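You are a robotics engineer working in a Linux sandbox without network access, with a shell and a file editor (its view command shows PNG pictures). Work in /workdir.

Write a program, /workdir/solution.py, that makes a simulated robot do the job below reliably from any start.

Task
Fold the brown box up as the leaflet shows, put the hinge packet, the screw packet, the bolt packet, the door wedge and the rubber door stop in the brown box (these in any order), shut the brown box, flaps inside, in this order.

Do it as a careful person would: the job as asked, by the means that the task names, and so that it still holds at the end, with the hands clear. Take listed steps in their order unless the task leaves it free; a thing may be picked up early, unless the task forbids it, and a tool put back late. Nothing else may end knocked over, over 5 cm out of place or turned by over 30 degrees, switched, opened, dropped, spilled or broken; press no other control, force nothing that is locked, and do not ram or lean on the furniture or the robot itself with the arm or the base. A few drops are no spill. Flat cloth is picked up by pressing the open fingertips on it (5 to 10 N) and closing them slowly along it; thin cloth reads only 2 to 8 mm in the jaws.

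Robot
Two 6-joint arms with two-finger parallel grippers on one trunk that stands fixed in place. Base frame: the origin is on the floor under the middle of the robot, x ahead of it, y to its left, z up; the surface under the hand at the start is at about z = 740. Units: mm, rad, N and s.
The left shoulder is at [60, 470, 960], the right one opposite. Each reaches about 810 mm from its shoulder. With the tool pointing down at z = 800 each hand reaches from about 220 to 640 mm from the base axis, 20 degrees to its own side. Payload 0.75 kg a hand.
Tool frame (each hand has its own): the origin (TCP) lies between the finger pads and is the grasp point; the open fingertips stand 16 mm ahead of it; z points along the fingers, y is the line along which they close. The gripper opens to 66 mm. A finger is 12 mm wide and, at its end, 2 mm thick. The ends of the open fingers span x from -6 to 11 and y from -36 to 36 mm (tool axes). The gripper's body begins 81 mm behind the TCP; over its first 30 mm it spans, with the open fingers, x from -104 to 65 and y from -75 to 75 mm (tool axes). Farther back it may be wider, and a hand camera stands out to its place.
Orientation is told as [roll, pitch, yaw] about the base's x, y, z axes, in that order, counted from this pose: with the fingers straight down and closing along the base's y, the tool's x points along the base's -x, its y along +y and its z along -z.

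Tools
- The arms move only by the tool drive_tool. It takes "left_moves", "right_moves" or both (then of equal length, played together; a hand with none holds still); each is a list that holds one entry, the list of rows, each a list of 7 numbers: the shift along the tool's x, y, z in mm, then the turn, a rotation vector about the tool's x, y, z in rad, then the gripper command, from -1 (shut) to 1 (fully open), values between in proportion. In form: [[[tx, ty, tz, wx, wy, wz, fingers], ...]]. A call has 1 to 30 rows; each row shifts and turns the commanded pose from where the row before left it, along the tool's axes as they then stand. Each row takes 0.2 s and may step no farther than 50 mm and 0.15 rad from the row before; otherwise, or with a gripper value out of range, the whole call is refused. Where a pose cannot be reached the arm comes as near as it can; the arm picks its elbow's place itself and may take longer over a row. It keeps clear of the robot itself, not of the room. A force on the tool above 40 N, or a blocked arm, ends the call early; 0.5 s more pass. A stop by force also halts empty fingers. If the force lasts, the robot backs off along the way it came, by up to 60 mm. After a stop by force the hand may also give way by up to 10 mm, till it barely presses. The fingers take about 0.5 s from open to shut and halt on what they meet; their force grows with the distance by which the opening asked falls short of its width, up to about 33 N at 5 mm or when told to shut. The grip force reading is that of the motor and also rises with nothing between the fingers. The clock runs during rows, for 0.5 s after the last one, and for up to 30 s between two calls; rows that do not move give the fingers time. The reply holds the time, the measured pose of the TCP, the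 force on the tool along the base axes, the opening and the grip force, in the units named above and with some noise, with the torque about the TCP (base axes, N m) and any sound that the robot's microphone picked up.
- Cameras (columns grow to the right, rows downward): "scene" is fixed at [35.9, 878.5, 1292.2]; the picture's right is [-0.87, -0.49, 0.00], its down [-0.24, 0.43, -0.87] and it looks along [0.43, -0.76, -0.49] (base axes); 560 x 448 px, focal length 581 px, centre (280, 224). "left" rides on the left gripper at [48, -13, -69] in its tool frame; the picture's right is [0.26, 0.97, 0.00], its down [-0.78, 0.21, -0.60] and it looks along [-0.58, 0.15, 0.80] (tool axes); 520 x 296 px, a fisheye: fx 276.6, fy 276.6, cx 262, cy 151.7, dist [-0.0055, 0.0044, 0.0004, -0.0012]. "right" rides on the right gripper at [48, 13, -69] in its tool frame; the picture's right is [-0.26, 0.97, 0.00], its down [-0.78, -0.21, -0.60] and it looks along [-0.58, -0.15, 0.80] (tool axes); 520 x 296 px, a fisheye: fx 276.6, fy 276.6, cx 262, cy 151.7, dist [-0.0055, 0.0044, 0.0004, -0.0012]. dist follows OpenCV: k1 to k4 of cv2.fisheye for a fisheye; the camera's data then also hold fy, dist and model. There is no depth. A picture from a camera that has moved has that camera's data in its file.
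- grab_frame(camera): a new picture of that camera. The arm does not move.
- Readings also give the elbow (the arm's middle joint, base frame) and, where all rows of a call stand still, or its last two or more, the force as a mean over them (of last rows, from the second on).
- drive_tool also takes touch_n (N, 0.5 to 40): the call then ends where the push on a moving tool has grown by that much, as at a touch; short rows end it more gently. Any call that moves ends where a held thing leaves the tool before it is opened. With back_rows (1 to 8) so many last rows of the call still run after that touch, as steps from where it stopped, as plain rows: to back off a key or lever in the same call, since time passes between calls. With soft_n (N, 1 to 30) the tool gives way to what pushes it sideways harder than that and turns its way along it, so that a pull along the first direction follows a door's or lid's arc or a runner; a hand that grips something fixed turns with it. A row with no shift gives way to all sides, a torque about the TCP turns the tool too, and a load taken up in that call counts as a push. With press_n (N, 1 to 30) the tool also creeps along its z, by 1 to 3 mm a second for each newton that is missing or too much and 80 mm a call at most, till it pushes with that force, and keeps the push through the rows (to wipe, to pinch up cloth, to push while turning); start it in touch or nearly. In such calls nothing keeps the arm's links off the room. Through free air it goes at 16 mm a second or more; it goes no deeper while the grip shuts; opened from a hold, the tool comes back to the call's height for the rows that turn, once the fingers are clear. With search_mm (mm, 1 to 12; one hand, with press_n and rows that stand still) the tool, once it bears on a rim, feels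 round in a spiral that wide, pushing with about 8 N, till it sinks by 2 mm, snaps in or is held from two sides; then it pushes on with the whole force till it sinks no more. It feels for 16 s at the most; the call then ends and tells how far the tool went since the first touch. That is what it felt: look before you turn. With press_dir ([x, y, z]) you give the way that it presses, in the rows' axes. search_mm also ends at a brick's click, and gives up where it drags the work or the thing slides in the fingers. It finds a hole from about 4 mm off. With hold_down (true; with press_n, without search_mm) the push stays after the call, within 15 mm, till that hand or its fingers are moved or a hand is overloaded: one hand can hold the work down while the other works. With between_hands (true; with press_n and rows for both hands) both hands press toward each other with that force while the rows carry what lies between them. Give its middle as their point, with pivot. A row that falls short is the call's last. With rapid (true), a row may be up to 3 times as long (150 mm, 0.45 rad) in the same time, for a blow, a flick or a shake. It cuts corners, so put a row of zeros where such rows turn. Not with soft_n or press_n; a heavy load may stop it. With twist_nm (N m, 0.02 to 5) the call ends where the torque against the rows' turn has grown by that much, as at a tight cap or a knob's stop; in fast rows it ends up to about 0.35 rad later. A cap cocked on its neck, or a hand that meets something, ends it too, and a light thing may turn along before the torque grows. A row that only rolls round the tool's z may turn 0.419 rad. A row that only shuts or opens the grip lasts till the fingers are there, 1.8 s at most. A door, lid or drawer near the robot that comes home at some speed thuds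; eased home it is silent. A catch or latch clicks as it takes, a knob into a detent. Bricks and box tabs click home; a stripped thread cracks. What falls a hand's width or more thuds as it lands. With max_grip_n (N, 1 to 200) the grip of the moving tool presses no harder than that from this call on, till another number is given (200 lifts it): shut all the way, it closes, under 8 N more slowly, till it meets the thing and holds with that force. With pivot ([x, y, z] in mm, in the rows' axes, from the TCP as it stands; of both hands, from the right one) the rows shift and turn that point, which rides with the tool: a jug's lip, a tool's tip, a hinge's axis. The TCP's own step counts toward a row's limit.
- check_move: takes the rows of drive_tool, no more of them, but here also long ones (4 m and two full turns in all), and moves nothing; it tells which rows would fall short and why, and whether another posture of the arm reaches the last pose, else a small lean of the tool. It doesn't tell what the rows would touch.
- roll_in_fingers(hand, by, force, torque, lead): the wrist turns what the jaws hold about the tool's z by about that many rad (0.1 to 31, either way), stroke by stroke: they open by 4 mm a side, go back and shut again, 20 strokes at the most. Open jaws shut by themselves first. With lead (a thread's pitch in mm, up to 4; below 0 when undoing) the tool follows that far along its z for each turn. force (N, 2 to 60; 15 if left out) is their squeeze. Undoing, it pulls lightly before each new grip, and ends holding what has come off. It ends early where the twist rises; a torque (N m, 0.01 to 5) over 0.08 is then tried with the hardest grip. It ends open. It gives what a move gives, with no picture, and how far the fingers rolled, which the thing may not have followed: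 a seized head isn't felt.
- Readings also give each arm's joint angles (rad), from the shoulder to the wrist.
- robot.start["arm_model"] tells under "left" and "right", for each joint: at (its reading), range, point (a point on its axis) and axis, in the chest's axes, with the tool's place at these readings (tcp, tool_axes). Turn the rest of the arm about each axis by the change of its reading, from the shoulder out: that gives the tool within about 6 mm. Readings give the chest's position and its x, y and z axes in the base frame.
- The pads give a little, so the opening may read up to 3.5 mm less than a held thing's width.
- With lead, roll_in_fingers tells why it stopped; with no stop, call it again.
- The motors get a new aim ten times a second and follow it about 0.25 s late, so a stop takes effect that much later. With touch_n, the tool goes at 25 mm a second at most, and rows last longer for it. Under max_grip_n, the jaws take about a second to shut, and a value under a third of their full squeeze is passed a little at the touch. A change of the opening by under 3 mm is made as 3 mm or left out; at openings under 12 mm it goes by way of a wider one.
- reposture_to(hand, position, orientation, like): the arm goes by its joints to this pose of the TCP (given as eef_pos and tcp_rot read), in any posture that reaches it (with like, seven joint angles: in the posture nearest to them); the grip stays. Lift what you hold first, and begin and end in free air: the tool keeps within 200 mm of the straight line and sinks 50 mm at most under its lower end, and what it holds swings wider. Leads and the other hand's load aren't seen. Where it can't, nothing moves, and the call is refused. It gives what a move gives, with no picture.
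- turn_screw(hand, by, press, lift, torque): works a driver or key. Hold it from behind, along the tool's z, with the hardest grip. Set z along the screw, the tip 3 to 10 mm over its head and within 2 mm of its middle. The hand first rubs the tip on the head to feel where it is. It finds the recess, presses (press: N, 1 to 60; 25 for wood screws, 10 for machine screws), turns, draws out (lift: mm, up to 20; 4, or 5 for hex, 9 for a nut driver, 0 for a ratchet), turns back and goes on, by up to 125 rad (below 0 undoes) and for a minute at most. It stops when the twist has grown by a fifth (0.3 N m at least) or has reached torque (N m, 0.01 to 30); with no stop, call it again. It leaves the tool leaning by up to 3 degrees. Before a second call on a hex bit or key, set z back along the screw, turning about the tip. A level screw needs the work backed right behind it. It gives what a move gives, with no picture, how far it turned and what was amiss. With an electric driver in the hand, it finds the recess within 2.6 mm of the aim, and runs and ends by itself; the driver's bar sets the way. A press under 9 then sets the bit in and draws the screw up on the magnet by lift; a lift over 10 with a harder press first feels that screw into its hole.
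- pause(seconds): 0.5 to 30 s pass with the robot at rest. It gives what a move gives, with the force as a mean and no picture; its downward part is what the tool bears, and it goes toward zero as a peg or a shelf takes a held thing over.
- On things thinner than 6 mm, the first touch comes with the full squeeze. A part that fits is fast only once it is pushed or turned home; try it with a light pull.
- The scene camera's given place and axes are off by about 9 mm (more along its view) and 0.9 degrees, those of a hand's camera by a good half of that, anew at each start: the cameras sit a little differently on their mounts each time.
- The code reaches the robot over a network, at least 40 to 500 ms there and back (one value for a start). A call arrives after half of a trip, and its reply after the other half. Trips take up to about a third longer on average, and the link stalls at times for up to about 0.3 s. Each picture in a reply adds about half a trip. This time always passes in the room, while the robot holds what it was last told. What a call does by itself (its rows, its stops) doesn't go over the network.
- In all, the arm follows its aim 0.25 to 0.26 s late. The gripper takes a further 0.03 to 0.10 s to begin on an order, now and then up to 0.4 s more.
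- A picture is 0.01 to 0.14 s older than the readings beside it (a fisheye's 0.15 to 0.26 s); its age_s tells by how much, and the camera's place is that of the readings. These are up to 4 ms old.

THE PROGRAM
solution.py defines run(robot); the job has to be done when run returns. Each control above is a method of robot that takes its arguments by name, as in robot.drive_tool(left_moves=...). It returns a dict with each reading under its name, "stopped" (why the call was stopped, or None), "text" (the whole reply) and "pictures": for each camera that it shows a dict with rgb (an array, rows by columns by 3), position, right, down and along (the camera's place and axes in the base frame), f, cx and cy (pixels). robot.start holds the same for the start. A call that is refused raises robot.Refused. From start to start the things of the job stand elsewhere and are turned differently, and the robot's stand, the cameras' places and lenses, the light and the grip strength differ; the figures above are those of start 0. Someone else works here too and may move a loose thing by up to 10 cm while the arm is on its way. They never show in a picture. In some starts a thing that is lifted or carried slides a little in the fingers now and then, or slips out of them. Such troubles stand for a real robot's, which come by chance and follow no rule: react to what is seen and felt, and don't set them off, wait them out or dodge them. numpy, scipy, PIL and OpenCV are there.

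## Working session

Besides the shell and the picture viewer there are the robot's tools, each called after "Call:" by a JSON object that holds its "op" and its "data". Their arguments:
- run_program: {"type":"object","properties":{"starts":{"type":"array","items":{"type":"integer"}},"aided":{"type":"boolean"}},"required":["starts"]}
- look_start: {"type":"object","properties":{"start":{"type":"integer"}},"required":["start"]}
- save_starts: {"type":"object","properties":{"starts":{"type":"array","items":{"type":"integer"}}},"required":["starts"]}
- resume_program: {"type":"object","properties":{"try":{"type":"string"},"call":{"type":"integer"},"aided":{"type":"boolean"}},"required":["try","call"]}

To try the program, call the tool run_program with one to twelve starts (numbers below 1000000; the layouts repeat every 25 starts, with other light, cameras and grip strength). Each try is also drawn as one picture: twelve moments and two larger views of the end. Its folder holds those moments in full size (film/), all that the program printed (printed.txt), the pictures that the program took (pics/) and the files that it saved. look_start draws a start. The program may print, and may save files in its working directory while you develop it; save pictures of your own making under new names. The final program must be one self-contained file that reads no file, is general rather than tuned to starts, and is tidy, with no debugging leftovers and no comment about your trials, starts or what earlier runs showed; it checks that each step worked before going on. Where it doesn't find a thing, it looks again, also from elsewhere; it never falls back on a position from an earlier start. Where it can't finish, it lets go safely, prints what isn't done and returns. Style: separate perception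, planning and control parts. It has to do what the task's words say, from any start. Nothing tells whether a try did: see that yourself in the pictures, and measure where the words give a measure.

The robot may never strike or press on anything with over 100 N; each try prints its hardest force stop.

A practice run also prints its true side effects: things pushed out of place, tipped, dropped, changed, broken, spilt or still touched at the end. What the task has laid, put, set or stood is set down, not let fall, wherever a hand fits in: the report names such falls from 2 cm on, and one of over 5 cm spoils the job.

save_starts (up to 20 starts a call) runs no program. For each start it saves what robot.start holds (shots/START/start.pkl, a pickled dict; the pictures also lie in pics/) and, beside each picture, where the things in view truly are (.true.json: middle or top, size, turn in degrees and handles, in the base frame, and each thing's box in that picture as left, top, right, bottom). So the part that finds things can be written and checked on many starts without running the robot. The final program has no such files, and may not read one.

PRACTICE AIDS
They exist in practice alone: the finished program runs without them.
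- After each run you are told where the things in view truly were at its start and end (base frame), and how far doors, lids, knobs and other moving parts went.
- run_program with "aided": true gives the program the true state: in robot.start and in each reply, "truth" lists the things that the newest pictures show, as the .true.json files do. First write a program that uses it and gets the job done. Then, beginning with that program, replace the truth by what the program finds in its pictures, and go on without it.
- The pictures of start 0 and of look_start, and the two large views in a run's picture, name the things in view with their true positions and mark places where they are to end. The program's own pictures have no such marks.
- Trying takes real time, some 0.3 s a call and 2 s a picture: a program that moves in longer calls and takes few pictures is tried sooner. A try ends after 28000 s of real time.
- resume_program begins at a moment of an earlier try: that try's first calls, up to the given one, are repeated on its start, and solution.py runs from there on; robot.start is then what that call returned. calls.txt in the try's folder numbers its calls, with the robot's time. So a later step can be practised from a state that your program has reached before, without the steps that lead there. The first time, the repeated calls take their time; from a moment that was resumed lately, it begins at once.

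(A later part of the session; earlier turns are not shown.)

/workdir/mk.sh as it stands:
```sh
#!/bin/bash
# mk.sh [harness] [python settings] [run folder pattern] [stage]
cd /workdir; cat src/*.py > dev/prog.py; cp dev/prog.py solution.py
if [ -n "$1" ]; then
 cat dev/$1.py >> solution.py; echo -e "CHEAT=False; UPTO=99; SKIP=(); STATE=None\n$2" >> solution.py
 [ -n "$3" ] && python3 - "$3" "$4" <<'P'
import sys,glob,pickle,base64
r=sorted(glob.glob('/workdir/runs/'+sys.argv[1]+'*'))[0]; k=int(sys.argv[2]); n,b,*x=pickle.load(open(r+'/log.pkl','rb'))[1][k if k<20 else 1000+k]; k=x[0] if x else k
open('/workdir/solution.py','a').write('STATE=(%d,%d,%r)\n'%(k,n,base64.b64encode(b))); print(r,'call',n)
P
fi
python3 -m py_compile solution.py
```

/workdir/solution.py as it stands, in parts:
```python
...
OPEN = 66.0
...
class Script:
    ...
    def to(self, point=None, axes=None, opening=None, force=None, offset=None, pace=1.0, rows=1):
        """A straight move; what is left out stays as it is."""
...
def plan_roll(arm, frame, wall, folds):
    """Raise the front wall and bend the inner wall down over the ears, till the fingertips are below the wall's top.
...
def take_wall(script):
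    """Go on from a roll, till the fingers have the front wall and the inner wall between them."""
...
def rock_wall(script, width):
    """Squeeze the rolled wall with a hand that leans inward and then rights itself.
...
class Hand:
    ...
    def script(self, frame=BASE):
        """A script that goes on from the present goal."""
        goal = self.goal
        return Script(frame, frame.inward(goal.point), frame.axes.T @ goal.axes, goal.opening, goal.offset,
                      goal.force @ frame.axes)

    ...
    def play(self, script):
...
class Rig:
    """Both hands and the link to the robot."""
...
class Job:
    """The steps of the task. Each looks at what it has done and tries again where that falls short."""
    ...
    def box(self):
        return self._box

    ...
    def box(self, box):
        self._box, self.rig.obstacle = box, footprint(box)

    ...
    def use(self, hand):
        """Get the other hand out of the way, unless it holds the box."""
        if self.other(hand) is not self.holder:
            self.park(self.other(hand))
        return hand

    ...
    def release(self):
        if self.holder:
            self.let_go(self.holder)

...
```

```bash
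cd /workdir; cat dev/lg.py; cat src/c_model.py; cat runs/064_start2/out.txt; ls runs/064_start2 runs/064_start2/film; cd dev; python3 lg.py 063_start2/ 268 300 rm
```

```text
# lg.py run a b [hands]: fingertips in the box frame for calls a..b
from dbg import *
np.set_printoptions(precision=1,suppress=True,linewidth=200)
r=sorted(glob.glob('/workdir/runs/'+sys.argv[1]+'*'))[0]; L,S=pickle.load(open(r+'/log.pkl','rb'))
a,b=int(sys.argv[2]),int(sys.argv[3]); hs=sys.argv[4] if len(sys.argv)>4 else 'lr'
st=pickle.loads(S[max(S)][1]); arms={}
for h in ('left','right'): arms[h]=Arm(h); arms[h].errors=st['hands'][h][0]
box=None
for k in sorted(S):
    if S[k][0]<=a and pickle.loads(S[k][1])['box']: box=Pose(*pickle.loads(S[k][1])['box'][0])
for k,n,d in L:
    if k=='l': box=Pose(*d['fit'][0])
    if a<=n<=b and k=='l': print(n,'look',box.origin,round(box.yaw),{x:round(v) for x,v in d['fit'][1].items() if any(x in o[0] for o in d['doubts'])})
    if a<=n<=b+1 and k=='s': print('      ->',d)
    if a<=n<=b and k=='d':
        out=[]
        for h in arms:
            if h[0] not in hs or ('m' in hs and h not in d['st']): continue
            A=arms[h]; R=Rotation.from_euler('xyz',d[h+'_tcp_rot']).as_matrix()*[-1,1,-1]; T=A.true_tool(A.inverse(Pose(np.array(d[h+'_eef_pos']),R))); w=d[h+'_width']
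            B=Pose.on_table(*box.origin[:2],box.yaw) if box and not hs.endswith('w') else BASE
            tips=[B.inward(T.outward(TIP+Y*s*w/2)).round() for s in (1,-1)]
            out.append('%s %s %s z%s F%s w%.1f g%.0f'%(h[0],*tips,np.degrees(np.arcsin((B.axes.T@T.axes[:,2])[:2])).round(),(np.array(d[h+'_contact_force'])@B.axes).round(),w,d[h+'_finger_force']))
        print(n,*[re.sub(r' +',' ',re.sub(r'\.(?=[] ])|(?<=\[) +','',o)) for o in out],*[d[x] for x in d if x in('heard',)],(d['stopped'] or '')[:60])

# The box frame has its origin on the table under the middle of the base, y toward the lid, z up.
CARD = 1.4                      # half the card's thickness; the hinges lie at this height
SIDE_X, END_Y, EAR_Y, WALL = 106.55, 81.55, 78.2, 48.05
WING_X, LID = 102.0, 153.15
Panel = namedtuple('Panel', 'parent hinge outward outline')


def sided(kind, sign):
    return ('right ' if sign > 0 else 'left ') + kind


def _panels():
    """The flat blank: each panel's parent, hinge, direction away from the hinge and convex outline."""
    def band(y0, half0, y1, half1):
        return [(-half0, y0), (half0, y0), (half1, y1), (-half1, y1)]

    panels = {
        'base': (None, (0, 0), (0, 1), band(-END_Y, SIDE_X, END_Y, SIDE_X)),
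        'front wall': ('base', (0, -END_Y), (0, -1), band(-END_Y, 108, -129.6, 108)),
        'wall top': ('front wall', (0, -129.6), (0, -1), band(-129.6, 105, -136.3, 105)),
        'inner wall': ('wall top', (0, -136.3), (0, -1), band(-136.3, 104.6, -181, 102)),
        'back wall': ('base', (0, END_Y), (0, 1), band(END_Y, 108, 129.6, 108)),
        'lid': ('back wall', (0, 129.6), (0, 1), band(129.6, WING_X, 282.7, WING_X)),
        'lid flap': ('lid', (0, 282.7), (0, 1), band(282.7, 97, 322, 86)),
    }
    for s in (1, -1):
        side = sided('side', s)
        for name, parent, hinge, outward, outline in (
                ('side', 'base', (SIDE_X, 0), (1, 0), [(SIDE_X, -EAR_Y), (154.8, -EAR_Y), (154.8, EAR_Y), (SIDE_X, EAR_Y)]),
                ('front ear', side, (132, -EAR_Y), (0, -1),
                 [(110.6, -EAR_Y), (153.3, -EAR_Y), (153.3, -117), (143.8, -137), (110.6, -137)]),
                ('back ear', side, (132, EAR_Y), (0, 1),
                 [(110.6, EAR_Y), (153.3, EAR_Y), (153.3, 112.3), (143.2, 132.4), (110.6, 132.4)]),
                ('lid wing', 'lid', (WING_X, 206), (1, 0),
                 [(WING_X, 135.2), (112, 137.5), (122, 146), (132, 160), (142.3, 179.2), (142.3, 259.8), (WING_X, 275.2)]),
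                ('tab', 'inner wall', (60, -181), (0, -1), [(43, -181), (77, -181), (77, -184.2), (43, -184.2)])):
            panels[sided(name, s)] = (parent, (s * hinge[0], hinge[1]), (s * outward[0], outward[1]),
                                      [(s * x, y) for x, y in outline])
    return {name: Panel(parent, vec(*hinge, 0), vec(*outward, 0), np.c_[outline, np.zeros(len(outline))])
            for name, (parent, hinge, outward, outline) in panels.items()}


PANELS = _panels()
NAMES = list(PANELS)


def _outline_edges(panel):
    """Each edge of a panel as (start, end, outward normal)."""
    for a, b in zip(panel.outline, np.roll(panel.outline, -1, 0)):
        normal = unit(np.cross(b - a, UP))
        yield a, b, normal * np.sign(normal @ (a - panel.outline.mean(0)))


def _panel_planes():
    """Each panel as nine half-spaces n . p <= d; the first two are its faces."""
    planes = []
    for panel in PANELS.values():
        own = [np.r_[UP, CARD], np.r_[-UP, CARD]] + [np.r_[n, n @ a] for a, _, n in _outline_edges(panel)]
        planes.append(own + [own[-1]] * (9 - len(own)))
    return np.array(planes)


def _edge_samples(spacing=5.0):
    """Points along the edges of both faces of every panel: panel index, point, tangent, lies on a crease."""
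    samples = []
    for index, panel in enumerate(PANELS.values()):
        for a, b, normal in _outline_edges(panel):
            length = np.linalg.norm(b - a) - 4
            crease = normal @ panel.outward < -0.999 and re.search('side|front wall|back wall|lid', NAMES[index])
            count = int(length / spacing) if length > spacing else 0
            for along in 2 + (np.arange(count) + 0.5) / max(count, 1) * length:
                samples += [(index, a + unit(b - a) * along + UP * z, unit(b - a), bool(crease)) for z in (CARD, -CARD)]
    return [np.array(column) for column in zip(*samples)]


PLANES = _panel_planes()
EDGE_PANEL, EDGE_POINT, EDGE_TANGENT, EDGE_CREASE = _edge_samples()


def family(names):
    """The named panels and all that hang on them."""
    found = set(names)
    for name, panel in PANELS.items():
        if panel.parent in found:
            found.add(name)
    return found


class Shape:
    """The panels in the box frame for given hinge angles."""

    def __init__(self, angles):
        self.places = {'base': Pose(UP * CARD, np.eye(3))}
        for name, panel in list(PANELS.items())[1:]:
            self.places[name] = self.places[panel.parent]
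            if angles.get(name, 0):
                fold = turn(vec(panel.outward[1], -panel.outward[0], 0), angles[name])
                self.places[name] = self.places[name].then(Pose(panel.hinge - fold @ panel.hinge, fold))
        self.origins, self.axes = (np.array(column) for column in zip(*self.places.values()))

    def edge_points(self, chosen):
        panels = EDGE_PANEL[chosen]
        return np.einsum('nij,nj->ni', self.axes[panels], EDGE_POINT[chosen]) + self.origins[panels]

    def edge_tangents(self, chosen):
        return np.einsum('nij,nj->ni', self.axes[EDGE_PANEL[chosen]], EDGE_TANGENT[chosen])

    def trace(self, eye, points):
        """What the rays from the eye through the points meet first: panel index or -1, distance, normal.

        Cut edges that do not face upward look dark and count as nothing.
        """
        rays = (points - eye) / np.linalg.norm(points - eye, axis=1, keepdims=True)
        normals = np.einsum('kij,kpj->kpi', self.axes, PLANES[..., :3])
        room = PLANES[..., 3] + np.einsum('kpi,ki->kp', normals, self.origins - eye)
        rate = (rays @ normals.reshape(-1, 3).T).reshape(len(rays), *room.shape)
        reach = room / np.where(np.abs(rate) < 1e-9, 1e-9, rate)
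        entries = np.where(rate < 0, reach, -np.inf)
        face, entry = entries.argmax(2), entries.max(2)
        normal = normals[np.arange(len(NAMES)), face]
        met = (entry > 0) & (entry < np.where(rate >= 0, reach, np.inf).min(2)) & ((face < 2) | (normal[..., 2] > 0.3))
        entry = np.where(met, entry, np.inf)
        ray, first = np.arange(len(rays)), entry.argmin(1)
        return np.where(met.any(1), first, -1), entry[ray, first], normal[ray, first]


Box = namedtuple('Box', 'pose angles')


# A stance is one way for a fitting to lie: its corners, long along x, and where along x it is best held.
Stance = namedtuple('Stance', 'corners hold')


def _block(length, width, height):
    return Stance(np.array([(x * length / 2, y * width / 2, z * height)
                            for x in (-1, 1) for y in (-1, 1) for z in (0, 1)]), 0.0)


def _packet(length, width, height):
    return [_block(length, width, height), _block(length, height, width)]


def _wedge():
    profile = [(-42, 0), (42, 0), (42, 2.5), (-28, 20), (-42, 20)]
    return [Stance(np.array([(x, y, z) for x, z in profile for y in (-15, 15)], float), -14.0)] + [
        Stance(np.array([(x, way * (y - 10), z) for x, y in profile for z in (0, 30)], float), -33.0) for way in (1, -1)]


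def _puck():
    rings = np.array([(r * cos(a), r * sin(a), z) for a in range(0, 360, 15) for r, z in ((19, 0), (19, 16), (16.5, 20))])
    return [Stance(rings, 0.0), Stance(rings[:, [0, 2, 1]] + (0, -10, 19), 0.0)]


STANCES = {'hinge packet': _packet(84, 44, 19), 'screw packet': _packet(56, 40, 20), 'bolt packet': _packet(80, 32, 19),
           'door wedge': _wedge(), 'rubber door stop': _puck()}
PACKETS = [name for name in STANCES if 'packet' in name]


class Fitting(namedtuple('Fitting', 'name stance pose')):
    """One of the things to be packed, as it lies."""

    @property
    def corners(self):
        return self.pose.outward(self.stance.corners)

    @property
    def size(self):
        return np.ptp(self.stance.corners, axis=0)

    @property
    def is_round(self):
        return abs(self.size[0] - self.size[1]) < 1
start 19:15:16
== 5 exp call 270 t None real 0 cpu 1
== end call 336 t 714.8 real 168 cpu 2 rows 125
runs/064_start2:
calls.txt
film
film.png
log.pkl
out.txt
pics
printed.txt
solution.py

runs/064_start2/film:
00_0s.png
01_99s.png
02_167s.png
03_335s.png
04_654s.png
05_679s.png
06_683s.png
07_692s.png
08_702s.png
09_709s.png
10_712s.png
11_715s.pngTraceback (most recent call last):
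  File "/workdir/dev/lg.py", line 4, in <module>
    r=sorted(glob.glob('/workdir/runs/'+sys.argv[1]+'*'))[0]; L,S=pickle.load(open(r+'/log.pkl','rb'))
                                                                              ~~~~^^^^^^^^^^^^^^^^^^^
NotADirectoryError: [Errno 20] Not a directory: '/workdir/runs/063_start2/calls.txt/log.pkl'
```

View /workdir/runs/064_start2/film.png

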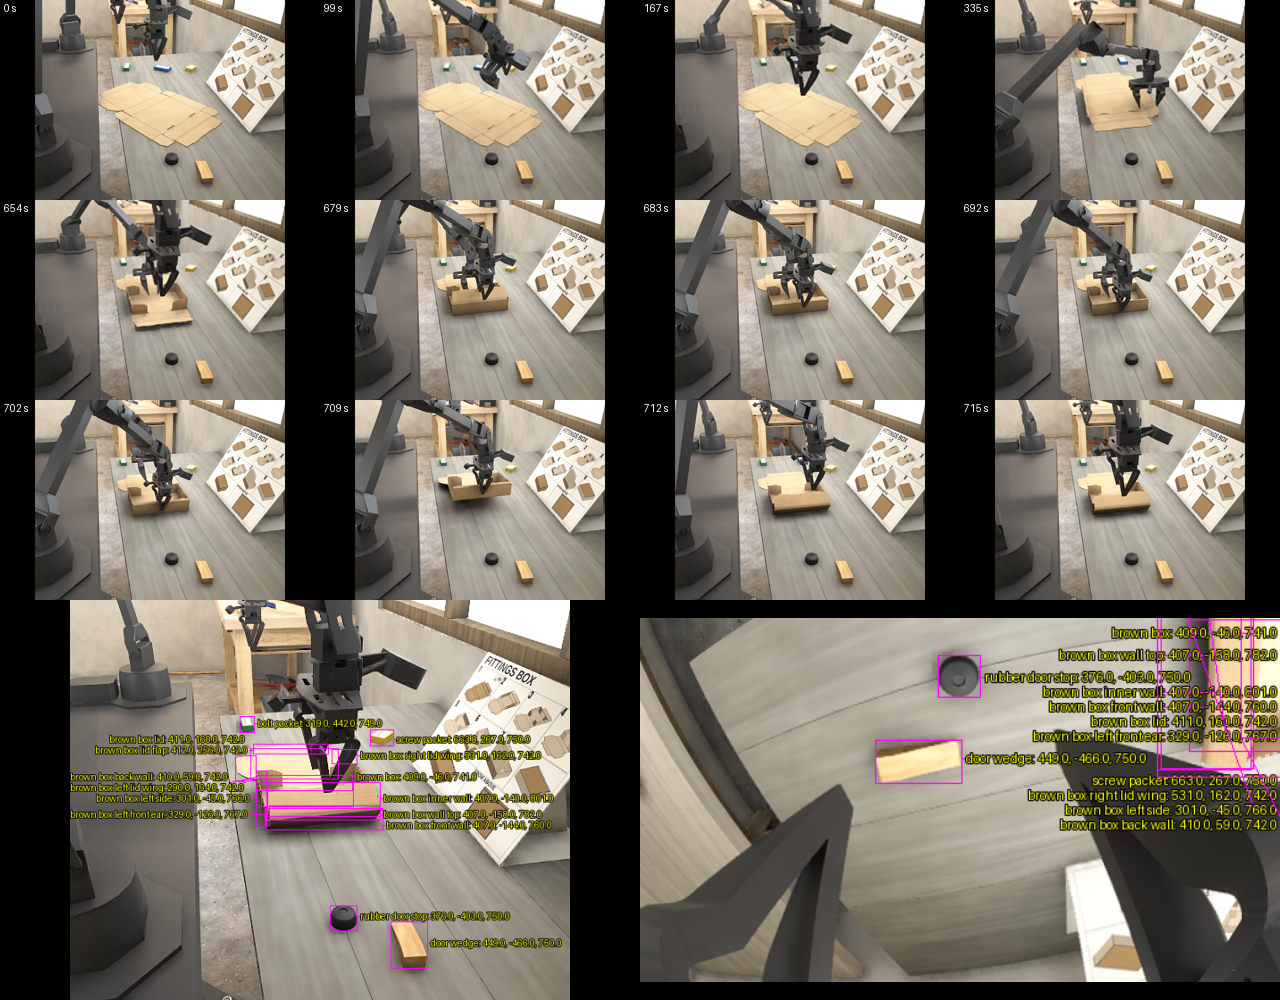

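```bash
cd /workdir/dev; python3 lg.py 063_start2 268 296 lrm; grep -n "== 5" -A14 ../runs/063_start2/out.txt | cut -c1-160; for s in 16 18; do grep "== 5" -A12 ../runs/063_start$s/out.txt | cut -c1-160; done
```

```text
268 l [-17 36 4] [19 36 4] z[0 -31] F[-2 3 20] w36.0 g1 
269 r [-59 -184 174] [6 -185 175] z[0 -0] F[-6 -5 -1] w64.5 g0 
270 look [399.6 -56.7 740.1] 0 {}
271 r [-1 -198 19] [-1 -198 19] z[-0 38] F[-4 -1 3] w0.0 g22 
272 r [6 -115 74] [6 -134 71] z[0 7] F[-5 -7 1] w18.6 g0 
273 r [5 -63 81] [5 -128 81] z[1 -0] F[-6 -6 2] w65.4 g0 
274 r [5 -48 42] [5 -114 42] z[1 -0] F[3 8 8] w66.0 g0 
275 r [2 -54 14] [2 -86 14] z[0 -0] F[0 1 5] w31.9 g1 
276 l [-27 54 69] [21 55 69] z[0 -31] F[5 -6 -3] w48.0 g0 
277 l [-59 484 228] [-59 418 229] z[0 -1] F[5 -2 0] w65.7 g0 
278 r [1 -52 4] [1 -93 10] z[0 -8] F[-5 -6 12] w41.2 g11 
279 r [1 -56 7] [1 -92 6] z[0 1] F[5 5 3] w36.0 g25 
280 r [5 -50 4] [5 -91 11] z[1 -9] F[-7 -8 15] w42.2 g3 
281 r [5 -67 15] [5 -70 15] z[1 2] F[4 2 12] w2.8 g28 
282 r [5 -66 15] [5 -69 15] z[1 -3] F[-4 -4 18] w2.5 g28 
283 r [5 -66 15] [5 -69 15] z[1 -3] F[-6 -4 18] w2.8 g16 
284 r [4 -52 15] [4 -88 17] z[1 -4] F[-0 -0 -1] w35.6 g0 
285 r [2 -56 76] [2 -91 79] z[1 -4] F[-1 0 -3] w35.6 g0 
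286 r [-57 -125 194] [9 -126 195] z[0 0] F[4 4 0] w66.0 g0 
287 look [405.7 -27.  740. ] 0 {'front wall': 51, 'wall top': 32, 'inner wall': 13}
288 r [133 -0 70] [89 -1 63] z[9 12] F[-1 -0 2] w44.0 g0 
289 r [131 0 68] [88 -0 61] z[8 12] F[0 0 2] w44.0 g0 
290 r [110 -0 24] [107 -0 24] z[8 12] F[5 4 2] w2.8 g28 
291 r [120 -33 94] [76 -33 88] z[8 12] F[-1 -0 -2] w43.7 g0 
292 r [46 -10 173] [-20 -9 172] z[0 -0] F[-9 -11 -2] w66.0 g0 
293 look [398.1 -55.3 740.5] -1 {}
294 r [-54 -312 230] [-53 -378 230] z[-0 0] F[5 3 1] w66.0 g0 
295 l [-20 36 20] [17 36 20] z[0 -31] F[-1 2 2] w36.3 g0 
296 l [-19 37 19] [17 36 19] z[0 -31] F[-3 3 2] w36.3 g0 
38:== 5 roll the front wall call 246 t 600.8 real 1033 cpu 81
39-256 r 396,-58,-0 d[4. 1.] 0 s1.00/96 *fw -1/-0 *wt 9/9 *iw 2/0
40-265 r 398,-55,0 d[3. 1.] -0 s1.00/95 *fw 0/-0 *wt 11/15 *iw 2/2
41-270 r 400,-57,0 d[2. 1.] -0 s0.68/113 
42-287 r 406,-27,0 d[3. 1.] -0 s0.88/143 *fw 51/51 *wt 32/17 *iw 13/27
43-293 r 398,-55,-1 d[ 3. -1.] -0 s0.99/87 
44-299 r 400,-56,-1 d[ 2. -1.] -0 s0.49/47 
45-314 r 401,-47,-1 d[ 3. -1.] -0 s0.96/156 *fw 51/52 *wt 36/24 *iw 59/67
46-319 r 403,-50,-1 d[ 2. -0.] -0 s0.65/84 
47-   ! 325 stopped in row 2 (right hand): the held thing left the tool; the commanded pose is now the measured one None
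48-339 r 367,6,6 d[ -83. -170.] 82 s0.01/2 *fw -0/90 *wt 14/34 *iw 1/125 fle 85/90
49-343 r 292,-176,84 d[ 17. 135.] -87 s0.02/1 *fw 20/90 *wt 50/35 *iw 50/124 fle 85/90
50-347 r 263,-76,-4 d[-45. -42.] 87 s0.28/43 *fw 0/52 *wt 14/34 *iw 1/76
51-352 r 371,-36,-7 d[ 63. -88.] 82 s0.00/0 iw 76/70 rs 86/72 rfe 86/81
52-359 r 400,-53,0 d[3. 1.] -0 s0.96/143 rfe 86/81
== 5 roll the front wall call 210 t 506.6 real 909 cpu 79
221 l 391,69,-180 d[-6. -2.] -0 s1.00/83 *fw -1/-0 *wt 8/10 *iw 2/-1
230 l 401,66,179 d[-14.  -1.] 0 s0.57/55 *fw 1/-0 *wt 14/14 *iw 2/-1
236 l 394,67,180 d[-6. -0.] -1 s0.85/169 
   ! 238 stopped in row 9 (left hand): the force on the tool passed its limit at 40 N (the readings are from after the  None
rolling the front wall till its tabs click home: stopped in row 9 (left hand): the force on the tool passed its limit at 40 N (the readings are from after the s
244 l 394,45,179 d[-6. -1.] -0 s0.99/178 *fw 0/-0 *wt 12/16 *iw 0/1
251 l 396,48,179 d[-7.  0.] -0 s0.82/150 
272 l 400,26,-180 d[-6.  0.] -0 s1.00/186 *fw 50/50 *wt 39/35 *iw 36/37
278 l 392,58,180 d[-5.  1.] -1 s0.98/141 wt 39/35
284 l 394,61,180 d[-6. -1.] -1 s0.85/143 
   ! 295 stopped in row 6 (left hand): the held thing left the tool; the commanded pose is now the measured one None
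304 l 397,40,180 d[-6. -0.] -1 s0.99/187 *fw 51/50 *wt 43/30 *iw 29/41
== 5 roll the front wall call 251 t 714.5 real 1159 cpu 92
261 l 398,59,-180 d[-6. -3.] -0 s0.79/72 *fw -1/0 *wt 14/10 *iw 2/1
266 l 399,61,-180 d[-6. -3.] -0 s0.74/147 
   ! 275 stopped in row 6 (left hand): the held thing left the tool; the commanded pose is now the measured one None
283 l 402,60,179 d[-6. -0.] -1 s0.98/171 *fw 52/52 *wt 45/46 *iw 65/64
290 l 404,64,179 d[-7. -2.] -1 s0.82/138 
310 l 408,42,179 d[-7. -1.] -0 s0.98/184 *fw 50/50 *wt 39/28 *iw 50/59
315 l 408,45,179 d[-6. -3.] -0 s0.82/138 
333 l 413,21,179 d[-6. -2.] -0 s0.98/180 *fw 52/51 *wt 46/26 *iw 71/56
338 l 397,59,180 d[-7. -2.] -1 s0.98/160 
343 l 398,62,180 d[-7. -3.] -1 s0.76/130 
362 l 394,54,178 d[-7. -1.] -0 s0.91/165 *fw 51/52 *wt 39/22 *iw 62/79
369 l 397,58,178 d[-7. -2.] 0 s0.78/132 
```

```bash
cd /workdir; cat > dev/x3.py <<'E'
def exp(job):
    hand=job.front; hand.play(plan_roll(hand.arm,job.box.pose,0,13))
    hand.play(take_wall(hand.script(job.box.pose)))
    job.release(); job.use(hand); Rig.ROWS=2
    hand.play(rock_wall(hand.script(job.box.pose),25))
    hand.play(hand.script().to(opening=OPEN,rows=3))
_steps=Job.steps
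Job.steps=lambda job:_steps(job)[:5]+[('exp',lambda:exp(job))]
Job.recover=lambda job:None
E
./mk.sh h3 "CHEAT=True; SPY={5:WALLS}" 063_start2 270; cat dev/x3.py >> solution.py
```

```text
/workdir/runs/063_start2 call 270
```

Call:
{"op": "resume_program", "data": {"try": "063_start2", "call": 270, "aided": true}}

```text
start 2: the program ran to its end; ended at 702 s after 36 calls; force stops 0; side effects: kit box is still touched; picture: runs/065_start2/film.png
truly, at the start (base frame, mm): brown box middle [426.0, -146.0, 741.0], turned 33.0 degrees; hinge packet middle [515.0, 300.0, 749.0], turned -39.0 degrees; brown box inside top [425.0, -145.0, 743.0], turned 33.0 degrees; screw packet middle [663.0, 267.0, 750.0], turned 45.0 degrees; bolt packet middle [329.0, 359.0, 749.0], turned 79.0 degrees; door wedge middle [449.0, -466.0, 750.0], turned 81.0 degrees; rubber door stop middle [376.0, -403.0, 750.0], turned -92.0 degrees; brown box left side middle [316.0, -217.0, 741.0], turned to 0.0 degrees (shut 90.0, open 0.0); brown box left front ear middle [374.0, -307.0, 741.0], turned to -0.0 degrees (shut 90.0, open 0.0); brown box front wall middle [483.0, -235.0, 741.0], turned to -0.0 degrees (shut 90.0, open 0.0); brown box left back ear middle [259.0, -129.0, 741.0], turned to 0.0 degrees (shut 90.0, open 0.0); brown box back wall middle [368.0, -58.0, 741.0], turned to -0.0 degrees (shut 90.0, open 0.0); brown box wall top middle [498.0, -258.0, 741.0], turned to -0.0 degrees (shut 90.0, open 0.0); brown box inner wall middle [512.0, -281.0, 741.0], turned to -0.0 degrees (shut 90.0, open 0.0); brown box lid flap middle [262.0, 108.0, 741.0], turned to 0.0 degrees (shut 90.0, open 0.0); brown box lid middle [314.0, 27.0, 741.0], turned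 to -0.0 degrees (shut 90.0, open 0.0)
truly, at the end (base frame, mm): brown box middle [405.0, -50.0, 742.0], turned 0.0 degrees; brown box inside top [405.0, -49.0, 743.0], turned 0.0 degrees; screw packet middle [663.0, 267.0, 750.0], turned 45.0 degrees; bolt packet middle [319.0, 442.0, 749.0], turned 90.0 degrees; door wedge middle [449.0, -466.0, 750.0], turned 81.0 degrees; rubber door stop middle [376.0, -403.0, 750.0], turned -92.0 degrees; brown box front wall middle [405.0, -132.0, 766.0], turned to 89.7 degrees (shut 90.0, open 0.0); brown box inner wall middle [405.0, -125.0, 768.0], turned to 108.0 degrees (shut 90.0, open 0.0); brown box wall top middle [405.0, -129.0, 791.0], turned to 69.9 degrees (shut 90.0, open 0.0); brown box right front ear middle [483.0, -129.0, 766.0], turned to 89.6 degrees (shut 90.0, open 0.0); brown box left front ear middle [328.0, -129.0, 766.0], turned to 89.6 degrees (shut 90.0, open 0.0); brown box right side middle [512.0, -50.0, 766.0], turned to 89.8 degrees (shut 90.0, open 0.0); brown box left side middle [299.0, -51.0, 766.0], turned to 89.9 degrees (shut 90.0, open 0.0); brown box right back ear middle [485.0, 30.0, 766.0], turned to 84.9 degrees (shut 90.0, open 0.0); brown box left back ear middle [326.0, 30.0, 766.0], turned to 86.0 degrees (shut 90.0, open 0.0); brown box back wall middle [405.0, 55.0, 742.0], turned to -0.0 degrees (shut 90.0, open 0.0)
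truly, parts that move: brown box left side turns from 90 (shut) to 0 (open) degrees: 0 at the start, 0 to 90 on the way, 89.9 at the end; brown box left front ear turns from 90 (shut) to 0 (open) degrees: -0 at the start, -0 to 92.2 on the way, 89.6 at the end; brown box front wall turns from 90 (shut) to 0 (open) degrees: -0 at the start, -0 to 90.6 on the way, 89.7 at the end; brown box left back ear turns from 90 (shut) to 0 (open) degrees: 0 at the start, 0 to 86.6 on the way, 86 at the end; brown box back wall turns from 90 (shut) to 0 (open) degrees: -0 at the start, -0 to 0.2 on the way, -0 at the end; brown box wall top turns from 90 (shut) to 0 (open) degrees: -0 at the start, -0 to 97 on the way, 69.9 at the end; brown box inner wall turns from 90 (shut) to 0 (open) degrees: -0 at the start, -0 to 110.3 on the way, 108 at the end; brown box lid flap turns from 90 (shut) to 0 (open) degrees: 0 at the start, 0 to 0 on the way, 0 at the end
```

```bash
cd /workdir/dev; python3 lg.py 065 270 400 rm
```

```text
271 r [-1 -197 19] [-1 -197 19] z[-0 39] F[-4 -0 3] w0.0 g21 
      -> 402,-56,741 y0 t0 iw2.0 wt14.7 fw0.0
273 r [6 -116 73] [6 -132 71] z[0 7] F[-5 -6 1] w16.4 g0 
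      -> 404,-55,741 y1 t0 iw13.7 wt47.3 fw39.0
275 r [6 -64 82] [5 -129 82] z[1 -0] F[-6 -7 1] w65.4 g0 
      -> 404,-55,741 y1 t0 iw9.8 wt39.4 fw82.6
277 r [5 -48 40] [5 -114 40] z[1 -0] F[3 7 8] w66.0 g2 
      -> 404,-55,741 y1 t0 wt92.0 fw86.1 iw25.1
279 r [2 -54 15] [2 -86 15] z[1 -0] F[2 3 5] w32.2 g1 
      -> 404,-55,741 y0 t0 iw55.8 fw88.5 wt97.0
281 
      -> 403,-59,741 y0 t0 iw52.6 fw88.4 wt96.8
283 
      -> 403,-60,741 y0 t0 iw52.7 fw88.5 wt97.0
285 r [1 -57 8] [1 -89 10] z[0 -3] F[-6 -6 4] w31.6 g2 
      -> 403,-61,741 y0 t0 iw55.3 fw88.5 wt96.7
287 r [1 -58 4] [1 -90 8] z[0 -6] F[-5 -5 5] w31.9 g4 
      -> 403,-62,741 y0 t0 iw55.6 fw88.6 wt96.8
289 r [2 -58 4] [2 -89 9] z[1 -9] F[-7 -7 13] w31.9 g6 
      -> 404,-61,741 y0 t0 iw55.8 fw90.5 wt96.4
291 r [4 -64 5] [4 -85 8] z[1 -9] F[0 -1 7] w20.8 g21 
      -> 405,-57,742 y1 t0 iw95.6 fw90.6 wt73.1
293 r [5 -71 5] [4 -80 6] z[1 -7] F[6 4 3] w9.0 g27 
      -> 406,-53,741 y0 t0 fw90.5 iw110.3 wt69.8
295 r [4 -71 5] [4 -80 6] z[1 -5] F[6 5 2] w8.7 g25 
      -> 406,-53,741 y0 t0 fw90.4 iw110.3 wt69.9
297 r [3 -71 5] [3 -80 5] z[1 -2] F[6 5 2] w8.4 g25 
      -> 405,-54,741 y0 t0 fw90.0 iw110.1 wt70.0
299 r [3 -71 5] [3 -80 5] z[1 1] F[5 5 2] w8.4 g24 
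      -> 405,-54,742 y0 t1 fw90.0 iw110.1 wt70.0
301 r [3 -71 5] [3 -80 5] z[1 1] F[5 5 1] w8.4 g24 
      -> 405,-54,742 y0 t1 fw90.0 iw110.1 wt70.0
303 r [3 -56 4] [2 -100 4] z[0 0] F[4 2 0] w44.3 g0 
      -> 405,-51,741 y0 t0 fw89.7 iw108.1 wt69.8
305 r [2 -45 5] [2 -111 4] z[0 0] F[3 2 -0] w66.0 g0 
      -> 405,-50,742 y0 t0 fw89.7 iw108.0 wt69.9
```

```bash
cd /workdir/dev; python3 lg.py 063_start2 274 279 r; echo; python3 lg.py 063_start16 251 272 l; echo; python3 lg.py 063_start18 266 283 l; for s in 0 4 5 7 13 17 21; do echo S$s; grep "== 5" -A12 ../runs/063_start$s/out.txt | sed '/== 6/,$d' | cut -c1-110; done
```

```text
274 r [5 -48 42] [5 -114 42] z[1 -0] F[3 8 8] w66.0 g0 
275 r [2 -54 14] [2 -86 14] z[0 -0] F[0 1 5] w31.9 g1 
276 r [1 -55 13] [1 -87 14] z[0 -0] F[0 -0 6] w31.6 g1 
277 r [1 -55 13] [1 -87 13] z[0 -0] F[-0 -0 4] w31.6 g1 
278 r [1 -52 4] [1 -93 10] z[0 -8] F[-5 -6 12] w41.2 g11 
279 r [1 -56 7] [1 -92 6] z[0 1] F[5 5 3] w36.0 g25 

251 look [395.7  47.9 739. ] 179 {}
252 l [3 -202 14] [3 -202 14] z[-0 37] F[5 -1 4] w0.0 g19 
253 l [-1 -200 16] [-1 -200 16] z[-1 38] F[1 0 -1] w0.0 g19 
254 l [-1 -133 67] [-1 -115 69] z[-0 6] F[5 -7 2] w18.4 g0 
255 l [-1 -130 79] [-1 -65 78] z[-0 -0] F[4 -5 2] w65.3 g0 
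256 l [-1 -116 35] [-1 -50 34] z[-0 -1] F[-4 7 7] w66.0 g0 
257 l [2 -89 10] [2 -56 10] z[-0 -0] F[-1 2 5] w32.6 g1 
258 l [4 -94 6] [5 -55 5] z[0 -1] F[0 0 6] w39.1 g25 
259 l [5 -94 6] [5 -56 5] z[0 -1] F[2 -0 5] w38.8 g24 
260 l [5 -94 6] [5 -56 5] z[0 -1] F[1 -1 5] w38.4 g23 
261 l [1 -92 10] [1 -52 5] z[-0 -8] F[8 -9 20] w40.6 g13 
262 l [1 -91 6] [1 -54 6] z[-1 1] F[-4 4 8] w37.2 g22 
263 l [-2 -90 11] [-2 -49 5] z[-0 -9] F[8 -10 22] w42.3 g0 
264 l [-3 -94 4] [-3 -57 5] z[-1 0] F[-3 1 8] w37.9 g23 
265 l [-5 -93 11] [-6 -51 5] z[-1 -9] F[7 -11 21] w42.7 g0 
266 l [-3 -80 6] [-4 -65 6] z[-1 1] F[-7 4 7] w15.5 g24 
267 l [-3 -81 7] [-3 -65 6] z[-0 -3] F[2 -4 14] w15.3 g24 
268 l [-3 -81 7] [-4 -65 6] z[-1 -4] F[-1 -2 15] w15.5 g14 
269 l [-1 -89 9] [-1 -53 6] z[-1 -4] F[-3 3 -2] w36.4 g0 
270 l [3 -92 73] [4 -56 71] z[-0 -4] F[1 0 -4] w36.4 g0 
271 l [-3 -123 190] [63 -124 190] z[-0 -0] F[-6 6 0] w66.0 g0 
272 look [399.7  25.9 738.7] -180 {'front wall': 50, 'wall top': 39, 'inner wall': 36}

266 look [398.7  60.8 739.5] -180 {}
267 l [2 -197 18] [2 -197 18] z[0 38] F[4 -1 3] w0.0 g26 
268 l [-4 -132 67] [-5 -117 70] z[-0 8] F[5 -8 0] w15.2 g0 
269 l [-4 -128 80] [-4 -63 80] z[-0 0] F[5 -8 2] w65.1 g0 
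270 l [-3 -112 42] [-4 -47 42] z[-1 0] F[-1 5 13] w65.9 g1 
271 l [-1 -87 12] [-1 -55 12] z[-0 -0] F[-1 0 5] w31.8 g1 
272 l [-0 -88 10] [-0 -56 10] z[0 -0] F[0 1 3] w32.2 g1 
273 l [0 -88 10] [-0 -56 10] z[0 -0] F[-0 1 3] w32.2 g1 
274 l [1 -88 10] [0 -56 9] z[0 -1] F[-0 1 3] w32.2 g2 
275 l [-2 -89 8] [-2 -59 3] z[-0 -9] F[1 -1 4] w30.7 g0 stopped in row 6 (left hand): the held thing left the tool; 
276 l [-2 -88 8] [-2 -58 3] z[-0 -9] F[5 -3 6] w30.7 g0 
277 l [-2 -78 4] [-2 -70 4] z[-0 1] F[-6 6 -3] w8.1 g32 
278 l [-4 -82 5] [-4 -74 5] z[-0 -3] F[5 -7 3] w8.1 g32 
279 l [-3 -83 5] [-3 -74 4] z[-0 -3] F[5 -6 3] w8.9 g15 
280 l [-7 -91 18] [-7 -56 16] z[-1 -3] F[-1 2 -2] w35.9 g0 
281 l [-5 -94 85] [-5 -58 83] z[-1 -3] F[1 0 -4] w36.3 g1 
282 l [-10 -124 199] [56 -124 198] z[-1 1] F[-6 6 -0] w65.9 g0 
283 look [402.3  60.1 738.3] 179 {'front wall': 52, 'wall top': 45, 'inner wall': 65}
S0
== 5 roll the front wall call 222 t 669.4 real 1075 cpu 83
232 l 398,60,180 d[ 1. -1.] 0 s0.99/99 *fw 0/-0 *wt 10/10 *iw 1/0
241 l 397,59,180 d[ 2. -1.] -1 s1.00/97 *fw 0/-0 *wt 11/16 *iw 2/3
250 l 398,53,179 d[ 2. -0.] -0 s1.00/98 *fw -0/-0 *wt 11/20 *iw 2/3
256 l 398,52,179 d[2. 2.] -0 s0.81/163 
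271 l 398,50,179 d[2. 2.] 0 s0.98/200 *fw 90/90 *wt 89/77 *iw 93/102 fle 85/90
   ! 273 None click, click
275 l 396,51,179 d[3. 2.] -0 s0.99/200 *fw 89/89 *wt 92/90 *iw 94/89 fle 86/90
S4
== 5 roll the front wall call 231 t 651.8 real 1044 cpu 78
241 l 399,59,-180 d[-2.  2.] -0 s0.82/79 *fw -0/-0 *wt 9/9 *iw 2/2
251 l 398,57,180 d[-1.  3.] 0 s0.91/86 *fw 0/-0 *wt 10/16 *iw 2/5
260 l 399,53,-180 d[-2.  5.] 1 s0.83/77 *fw 0/-0 *wt 11/21 *iw 3/7
265 l 399,56,-180 d[-0.  5.] 1 s0.74/144 
   ! 273 stopped in row 5 (left hand): the held thing left the tool; the commanded pose is now the measured on
   ! 274 stopped in row 1 (left hand): the held thing left the tool; the commanded pose is now the measured on
282 l 404,52,-180 d[1. 4.] 1 s0.98/199 *fw 90/90 *wt 87/70 *iw 93/108 rfe 85/90
287 l 404,52,-180 d[1. 5.] 1 s0.98/197 *fw 90/90 *wt 88/70 *iw 93/108 rfe 85/90
291 l 403,53,-180 d[1. 4.] 1 s0.98/196 *fw 90/90 *wt 88/70 *iw 93/108 rfe 85/90
301 l 404,48,-180 d[0. 4.] 1 s0.98/196 *fw 90/90 *wt 88/76 *iw 93/103 rfe 85/90
   ! 303 None click, click
305 l 403,48,-180 d[1. 4.] 1 s0.98/198 *fw 90/89 *wt 90/86 *iw 94/93 rfe 85/90
S5
== 5 roll the front wall call 212 t 542.5 real 943 cpu 83
222 r 395,-58,1 d[ 2. -5.] -1 s1.00/96 *fw -0/-0 *wt 7/9 *iw 2/-0
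231 r 396,-56,1 d[ 2. -5.] -1 s1.00/95 *fw 1/-0 *wt 4/13 *iw 4/1
237 r 398,-58,1 d[ 2. -6.] -0 s0.77/154 
252 r 398,-59,1 d[ 3. -7.] -0 s0.80/160 *fw 90/90 *wt 86/74 *iw 93/105
   ! 254 None click, click
256 r 398,-59,1 d[ 3. -7.] -1 s0.80/159 *fw 90/89 *wt 89/85 *iw 93/94
S7
== 5 roll the front wall call 243 t 652.3 real 1089 cpu 85
254 l 398,62,-180 d[5. 1.] -0 s0.98/94 *fw -0/-0 *wt 15/10 *iw 2/1
260 l 400,64,-180 d[5. 0.] -0 s0.87/177 
   ! 269 stopped in row 5 (left hand): the held thing left the tool; the commanded pose is now the measured on
   ! 270 stopped in row 1 (left hand): the held thing left the tool; the commanded pose is now the measured on
278 l 407,57,-179 d[5. 2.] 0 s1.00/198 *fw 90/90 *wt 88/76 *iw 93/103
   ! 281 None click, click
283 l 406,57,-179 d[6. 2.] 0 s1.00/196 *fw 90/89 *wt 89/86 *iw 93/93
S13
== 5 roll the front wall call 245 t 623.2 real 1022 cpu 85
256 l 392,74,-180 d[-2. -9.] -1 s0.99/94 *fw -1/-0 *wt 10/8 *iw 2/1
265 l 393,71,-180 d[-2. -8.] -1 s0.98/94 *fw -1/-0 *wt 9/12 *iw 2/2
274 l 393,70,180 d[-2. -8.] -1 s1.00/95 *fw -1/-0 *wt 10/15 *iw 3/4
283 l 394,67,180 d[-2. -8.] -1 s1.00/95 *fw -0/-0 *wt 10/18 *iw 3/5
288 l 397,69,-180 d[-3. -6.] -1 s0.85/166 
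305 l 399,71,-180 d[-2. -6.] -1 s0.97/177 *fw 90/90 *wt 87/76 *iw 93/103
   ! 309 None click, click
311 l 398,71,-180 d[-2. -6.] -1 s0.96/181 *fw 90/89 *wt 89/84 *iw 93/95
S17
== 5 roll the front wall call 221 t 563.5 real 962 cpu 85
231 l 393,70,-180 d[ 6. -3.] -0 s1.00/98 *fw -1/0 *wt 9/6 *iw 3/4
240 l 394,67,-180 d[ 6. -3.] -0 s1.00/102 *fw -1/-0 *wt 9/9 *iw 3/9
250 l 394,67,-180 d[ 6. -2.] -0 s1.00/104 *fw -0/-0 *wt 12/10 *iw 4/17
257 l 396,68,-180 d[ 6. -1.] -0 s0.80/158 
273 l 397,67,180 d[ 6. -0.] 0 s0.97/196 *fw 90/90 *wt 88/76 *iw 93/103 fle 85/90
   ! 276 None click, click
278 l 396,68,180 d[ 7. -0.] 0 s0.97/196 *fw 90/89 *wt 90/87 *iw 94/92 fle 85/90
S21
== 5 roll the front wall call 238 t 590.9 real 1020 cpu 83
249 l 396,61,-180 d[-5. -5.] -1 s0.99/95 *fw -0/0 *wt 7/10 *iw 3/1
258 l 398,59,-180 d[-6. -4.] -1 s1.00/96 *fw 0/-0 *wt 9/15 *iw 2/4
267 l 398,58,-180 d[-5. -4.] -0 s1.00/98 *fw 1/-0 *wt 11/20 *iw 3/6
273 l 399,59,-180 d[-6. -3.] -1 s0.81/162 
289 l 399,55,-180 d[-5. -2.] -0 s0.97/189 *fw 90/90 *wt 88/77 *iw 93/102 rfe 85/90 fle 85/90
   ! 292 None click, click
294 l 399,56,-180 d[-5. -3.] -0 s0.97/193 *fw 90/89 *wt 90/89 *iw 94/90 rfe 85/90 fle 85/90
```

```bash
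cd /workdir/dev; python3 lg.py 063_start16 230 244 lm; python3 lg.py 063_start16 236 239 r; grep -n "238" ../runs/063_start16/calls.txt | head -3 | cut -c1-600; sed -n 1,203p ../src/a_head.py
```

```text
230 look [401.3  65.6 740.8] 179 {'front wall': 1, 'wall top': 14, 'inner wall': 2}
231 l [65 -365 228] [64 -299 229] z[0 0] F[-5 2 0] w66.0 g0 
232 
233 
234 
235 l [5 -182 172] [71 -182 172] z[-0 -0] F[4 -3 0] w66.0 g0 
236 look [394.2  67.2 739.6] 180 {}
237 l [-0 -198 21] [-0 -198 21] z[0 38] F[4 -1 3] w0.0 g20 
238 l [-7 -189 5] [-7 -189 5] z[-2 38] F[-2 -0 0] w0.0 g0 stopped in row 9 (left hand): the force on the tool passed i
239 l [-4 -226 55] [-5 -197 77] z[-2 38] F[-4 1 -4] w36.0 g0 
240 
241 l [57 -365 223] [57 -299 224] z[-0 1] F[0 -0 -2] w66.0 g0 
242 
243 l [-3 -123 186] [63 -123 185] z[-1 -0] F[4 -5 -1] w66.0 g0 
244 look [394.   44.5 739.3] 179 {'front wall': 0, 'wall top': 12, 'inner wall': 0}
236 look [394.2  67.2 739.6] 180 {}
237 r [-14 38 5] [22 38 5] z[-0 -31] F[2 3 17] w36.0 g0 
238 r [-14 39 5] [22 39 5] z[-0 -31] F[0 2 2] w36.0 g1 stopped in row 9 (left hand): the force on the tool passed i
239 r [-14 39 5] [21 39 5] z[-0 -31] F[0 -0 1] w35.9 g0 
108:108 238.3 s drive_tool
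238:238 573.4 s drive_tool
504:504 1238.7 s drive_tool
"""Fold the cardboard box as its leaflet shows, pack the five door fittings and shut it.

The file has five parts: models (arm, box, fittings), perception, planning, control and the job.
Lengths are in mm, forces in N, hinge angles in degrees and joint angles in rad.
"""
import re
from collections import namedtuple
from itertools import cycle

import cv2
import numpy as np
from scipy.ndimage import map_coordinates
from scipy.optimize import least_squares, minimize
from scipy.spatial.transform import Rotation

# ======================================================================================
# Models
# ======================================================================================

TABLE = 740.0
X, Y, UP = np.eye(3)


class Trouble(Exception):
    """A step did not go as planned."""


class OutOfReach(Trouble):
    """No way was found for an arm to make a move."""


def vec(*values):
    return np.array(values, float)


def unit(v):
    return np.asarray(v, float) / np.linalg.norm(v)


def sin(degrees):
    return np.sin(np.radians(degrees))


def cos(degrees):
    return np.cos(np.radians(degrees))


def wrap(degrees):
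    return (degrees + 180) % 360 - 180


def rotation(rotvec):
    return cv2.Rodrigues(np.array(rotvec, float))[0]


def rotvec_of(matrix):
    return Rotation.from_matrix(matrix).as_rotvec()


def turn(axis, degrees):
    return rotation(unit(axis) * np.radians(degrees))


def tool_axes(along, closing):
    """Axes of a tool whose fingers point along one direction and close nearest to another."""
    z = unit(along)
    y = unit(closing - z * np.dot(closing, z))
    return np.column_stack([np.cross(y, z), y, z])


def rolled(axes):
    """The same grasp with the hand rolled by half a turn."""
    return axes * [-1, -1, 1]


class Pose(namedtuple('Pose', 'origin axes')):
    """A rigid placement."""

    @classmethod
    def on_table(cls, x, y, yaw):
        return cls(vec(x, y, TABLE), turn(UP, yaw))

    @property
    def yaw(self):
        return np.degrees(np.arctan2(self.axes[1, 0], self.axes[0, 0]))

    def outward(self, points):
        return np.asarray(points, float) @ self.axes.T + self.origin

    def inward(self, points):
        return (np.asarray(points, float) - self.origin) @ self.axes

    def then(self, inner):
        return Pose(self.outward(inner.origin), self.axes @ inner.axes)

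    def inverse(self):
        return Pose(-self.origin @ self.axes, self.axes.T)

    def nudged(self, step):
        """Shifted by step[:3] and turned by the rotation vector step[3:], both in its own axes."""
        return self.then(Pose(step[:3], rotation(step[3:])))


BASE = Pose(np.zeros(3), np.eye(3))
TIP = vec(3, 0, 16)             # the middle between the fingertips, in the tool frame
OPEN = 66.0
DOWN = tool_axes(-UP, Y)


def _about_y(angle):
    c, s = np.cos(angle), np.sin(angle)
    return np.array([[c, 0, s], [0, 1, 0], [-s, 0, c]])


def _about_z(angle):
    c, s = np.cos(angle), np.sin(angle)
    return np.array([[c, -s, 0], [s, c, 0], [0, 0, 1]])


class Arm:
    """Kinematics of one arm, with the errors of its readings and of its camera's mount."""

    UPPER, FOREARM, HAND = vec(59.55, 0, 300), 300.0, 199.8
    LOWEST = vec(-3.054, -1.815, 0.035, -3.054, -1.8326, -3.054)
    HIGHEST = vec(3.054, 1.2217, 3.1067, 3.054, 2.199, 3.054)
    STIFFNESS = vec(75, 250, 220, 50, 50, 20)       # N m / rad

    def __init__(self, name):
        self.name, self.side = name, 1 if name == 'left' else -1
        self.shoulder = vec(60, 470 * self.side, 960)
        self.mount = None
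        self.trunk = 181.0              # the least x to which the gripper's body may be sent
        self.errors = np.zeros(16)      # 6 joint offsets, 4 sags under gravity, 6 of the mount

    def chain(self, q):
        """The tool's pose, and a point on each joint's axis with its direction."""
        s = -self.side
        waist = _about_z(s * q[0])
        upper = waist @ _about_y(q[1])
        fore = upper @ _about_y(q[2])
        roll = fore @ _about_z(s * q[3])
        bend = roll @ _about_y(q[4])
        tool = bend @ _about_z(s * q[5])
        elbow = self.shoulder + upper @ self.UPPER
        wrist = elbow + fore[:, 2] * self.FOREARM
        points = np.array([self.shoulder, self.shoulder, elbow, wrist, wrist, wrist])
        axes = np.array([s * waist[:, 2], waist[:, 1], upper[:, 1], s * fore[:, 2], roll[:, 1], s * bend[:, 2]])
        return Pose(wrist + tool[:, 2] * self.HAND, tool), points, axes

    def forward(self, q):
        return self.chain(q)[0]

    def jacobian(self, q):
        tool, points, axes = self.chain(q)
        return np.vstack([np.cross(axes, tool.origin - points).T, axes.T])

    def stretch(self, tool):
        """Distance from the shoulder to the wrist."""
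        return np.linalg.norm(tool.origin - tool.axes[:, 2] * self.HAND - self.shoulder)

    def inverse(self, tool):
        """Joint angles for a tool pose; the arm stretched toward it if it is too far."""
        s = -self.side
        wrist = tool.origin - tool.axes[:, 2] * self.HAND - self.shoulder
        upper, crank = np.linalg.norm(self.UPPER), np.arctan2(self.UPPER[0], self.UPPER[2])
        elbow = np.arccos(np.clip((wrist @ wrist - upper ** 2 - self.FOREARM ** 2) / (2 * upper * self.FOREARM), -1, 1))
        waist = np.arctan2(wrist[1], wrist[0])
        lift = (np.arctan2(np.hypot(*wrist[:2]), wrist[2]) - crank
                - np.arctan2(self.FOREARM * np.sin(elbow), upper + self.FOREARM * np.cos(elbow)))
        m = (_about_z(waist) @ _about_y(lift + elbow + crank)).T @ tool.axes
        return vec(s * waist, lift, elbow + crank, s * np.arctan2(m[1, 2], m[0, 2]),
                   np.arccos(np.clip(m[2, 2], -1, 1)), s * np.arctan2(m[2, 1], -m[2, 0]))

    def gravity(self, q):
        """Rough torques (N m) of the arm's own weight."""
        tool, points, axes = self.chain(q)
        shoulder, elbow, wrist = points[1:4]
        torque = np.zeros(6)
        for kg, centre, last in ((1.0, 0.3 * shoulder + 0.7 * elbow, 2), (0.8, (elbow + wrist) / 2, 3),
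                                 (0.9, wrist + 80 * tool.axes[:, 2], 6)):
            lever = centre - points[:last]
            torque[:last] += 0.00981 * kg * (lever[:, 0] * axes[:last, 1] - lever[:, 1] * axes[:last, 0])
        return torque

    def misreading(self, q):
        """How far the true joint angles lie from the ones read."""
        return self.errors[:6] + np.r_[0, self.errors[6:10], 0] * self.gravity(q)

    def true_tool(self, q):
        return self.forward(q + self.misreading(q))

    def true_camera(self, q):
        return self.true_tool(q).then(self.mount.nudged(self.errors[10:]))

    def joints_for(self, tool):
        """The readings at which the tool truly has this pose."""
        q = self.inverse(tool)
        return q - self.misreading(q - self.errors[:6])

    def give(self, q, force, lever):
        """How far the joints yield when a point at `lever` from the TCP pushes with a force."""
        return self.jacobian(q).T @ np.r_[force, np.cross(lever, force)] / 1000 / self.STIFFNESS
```

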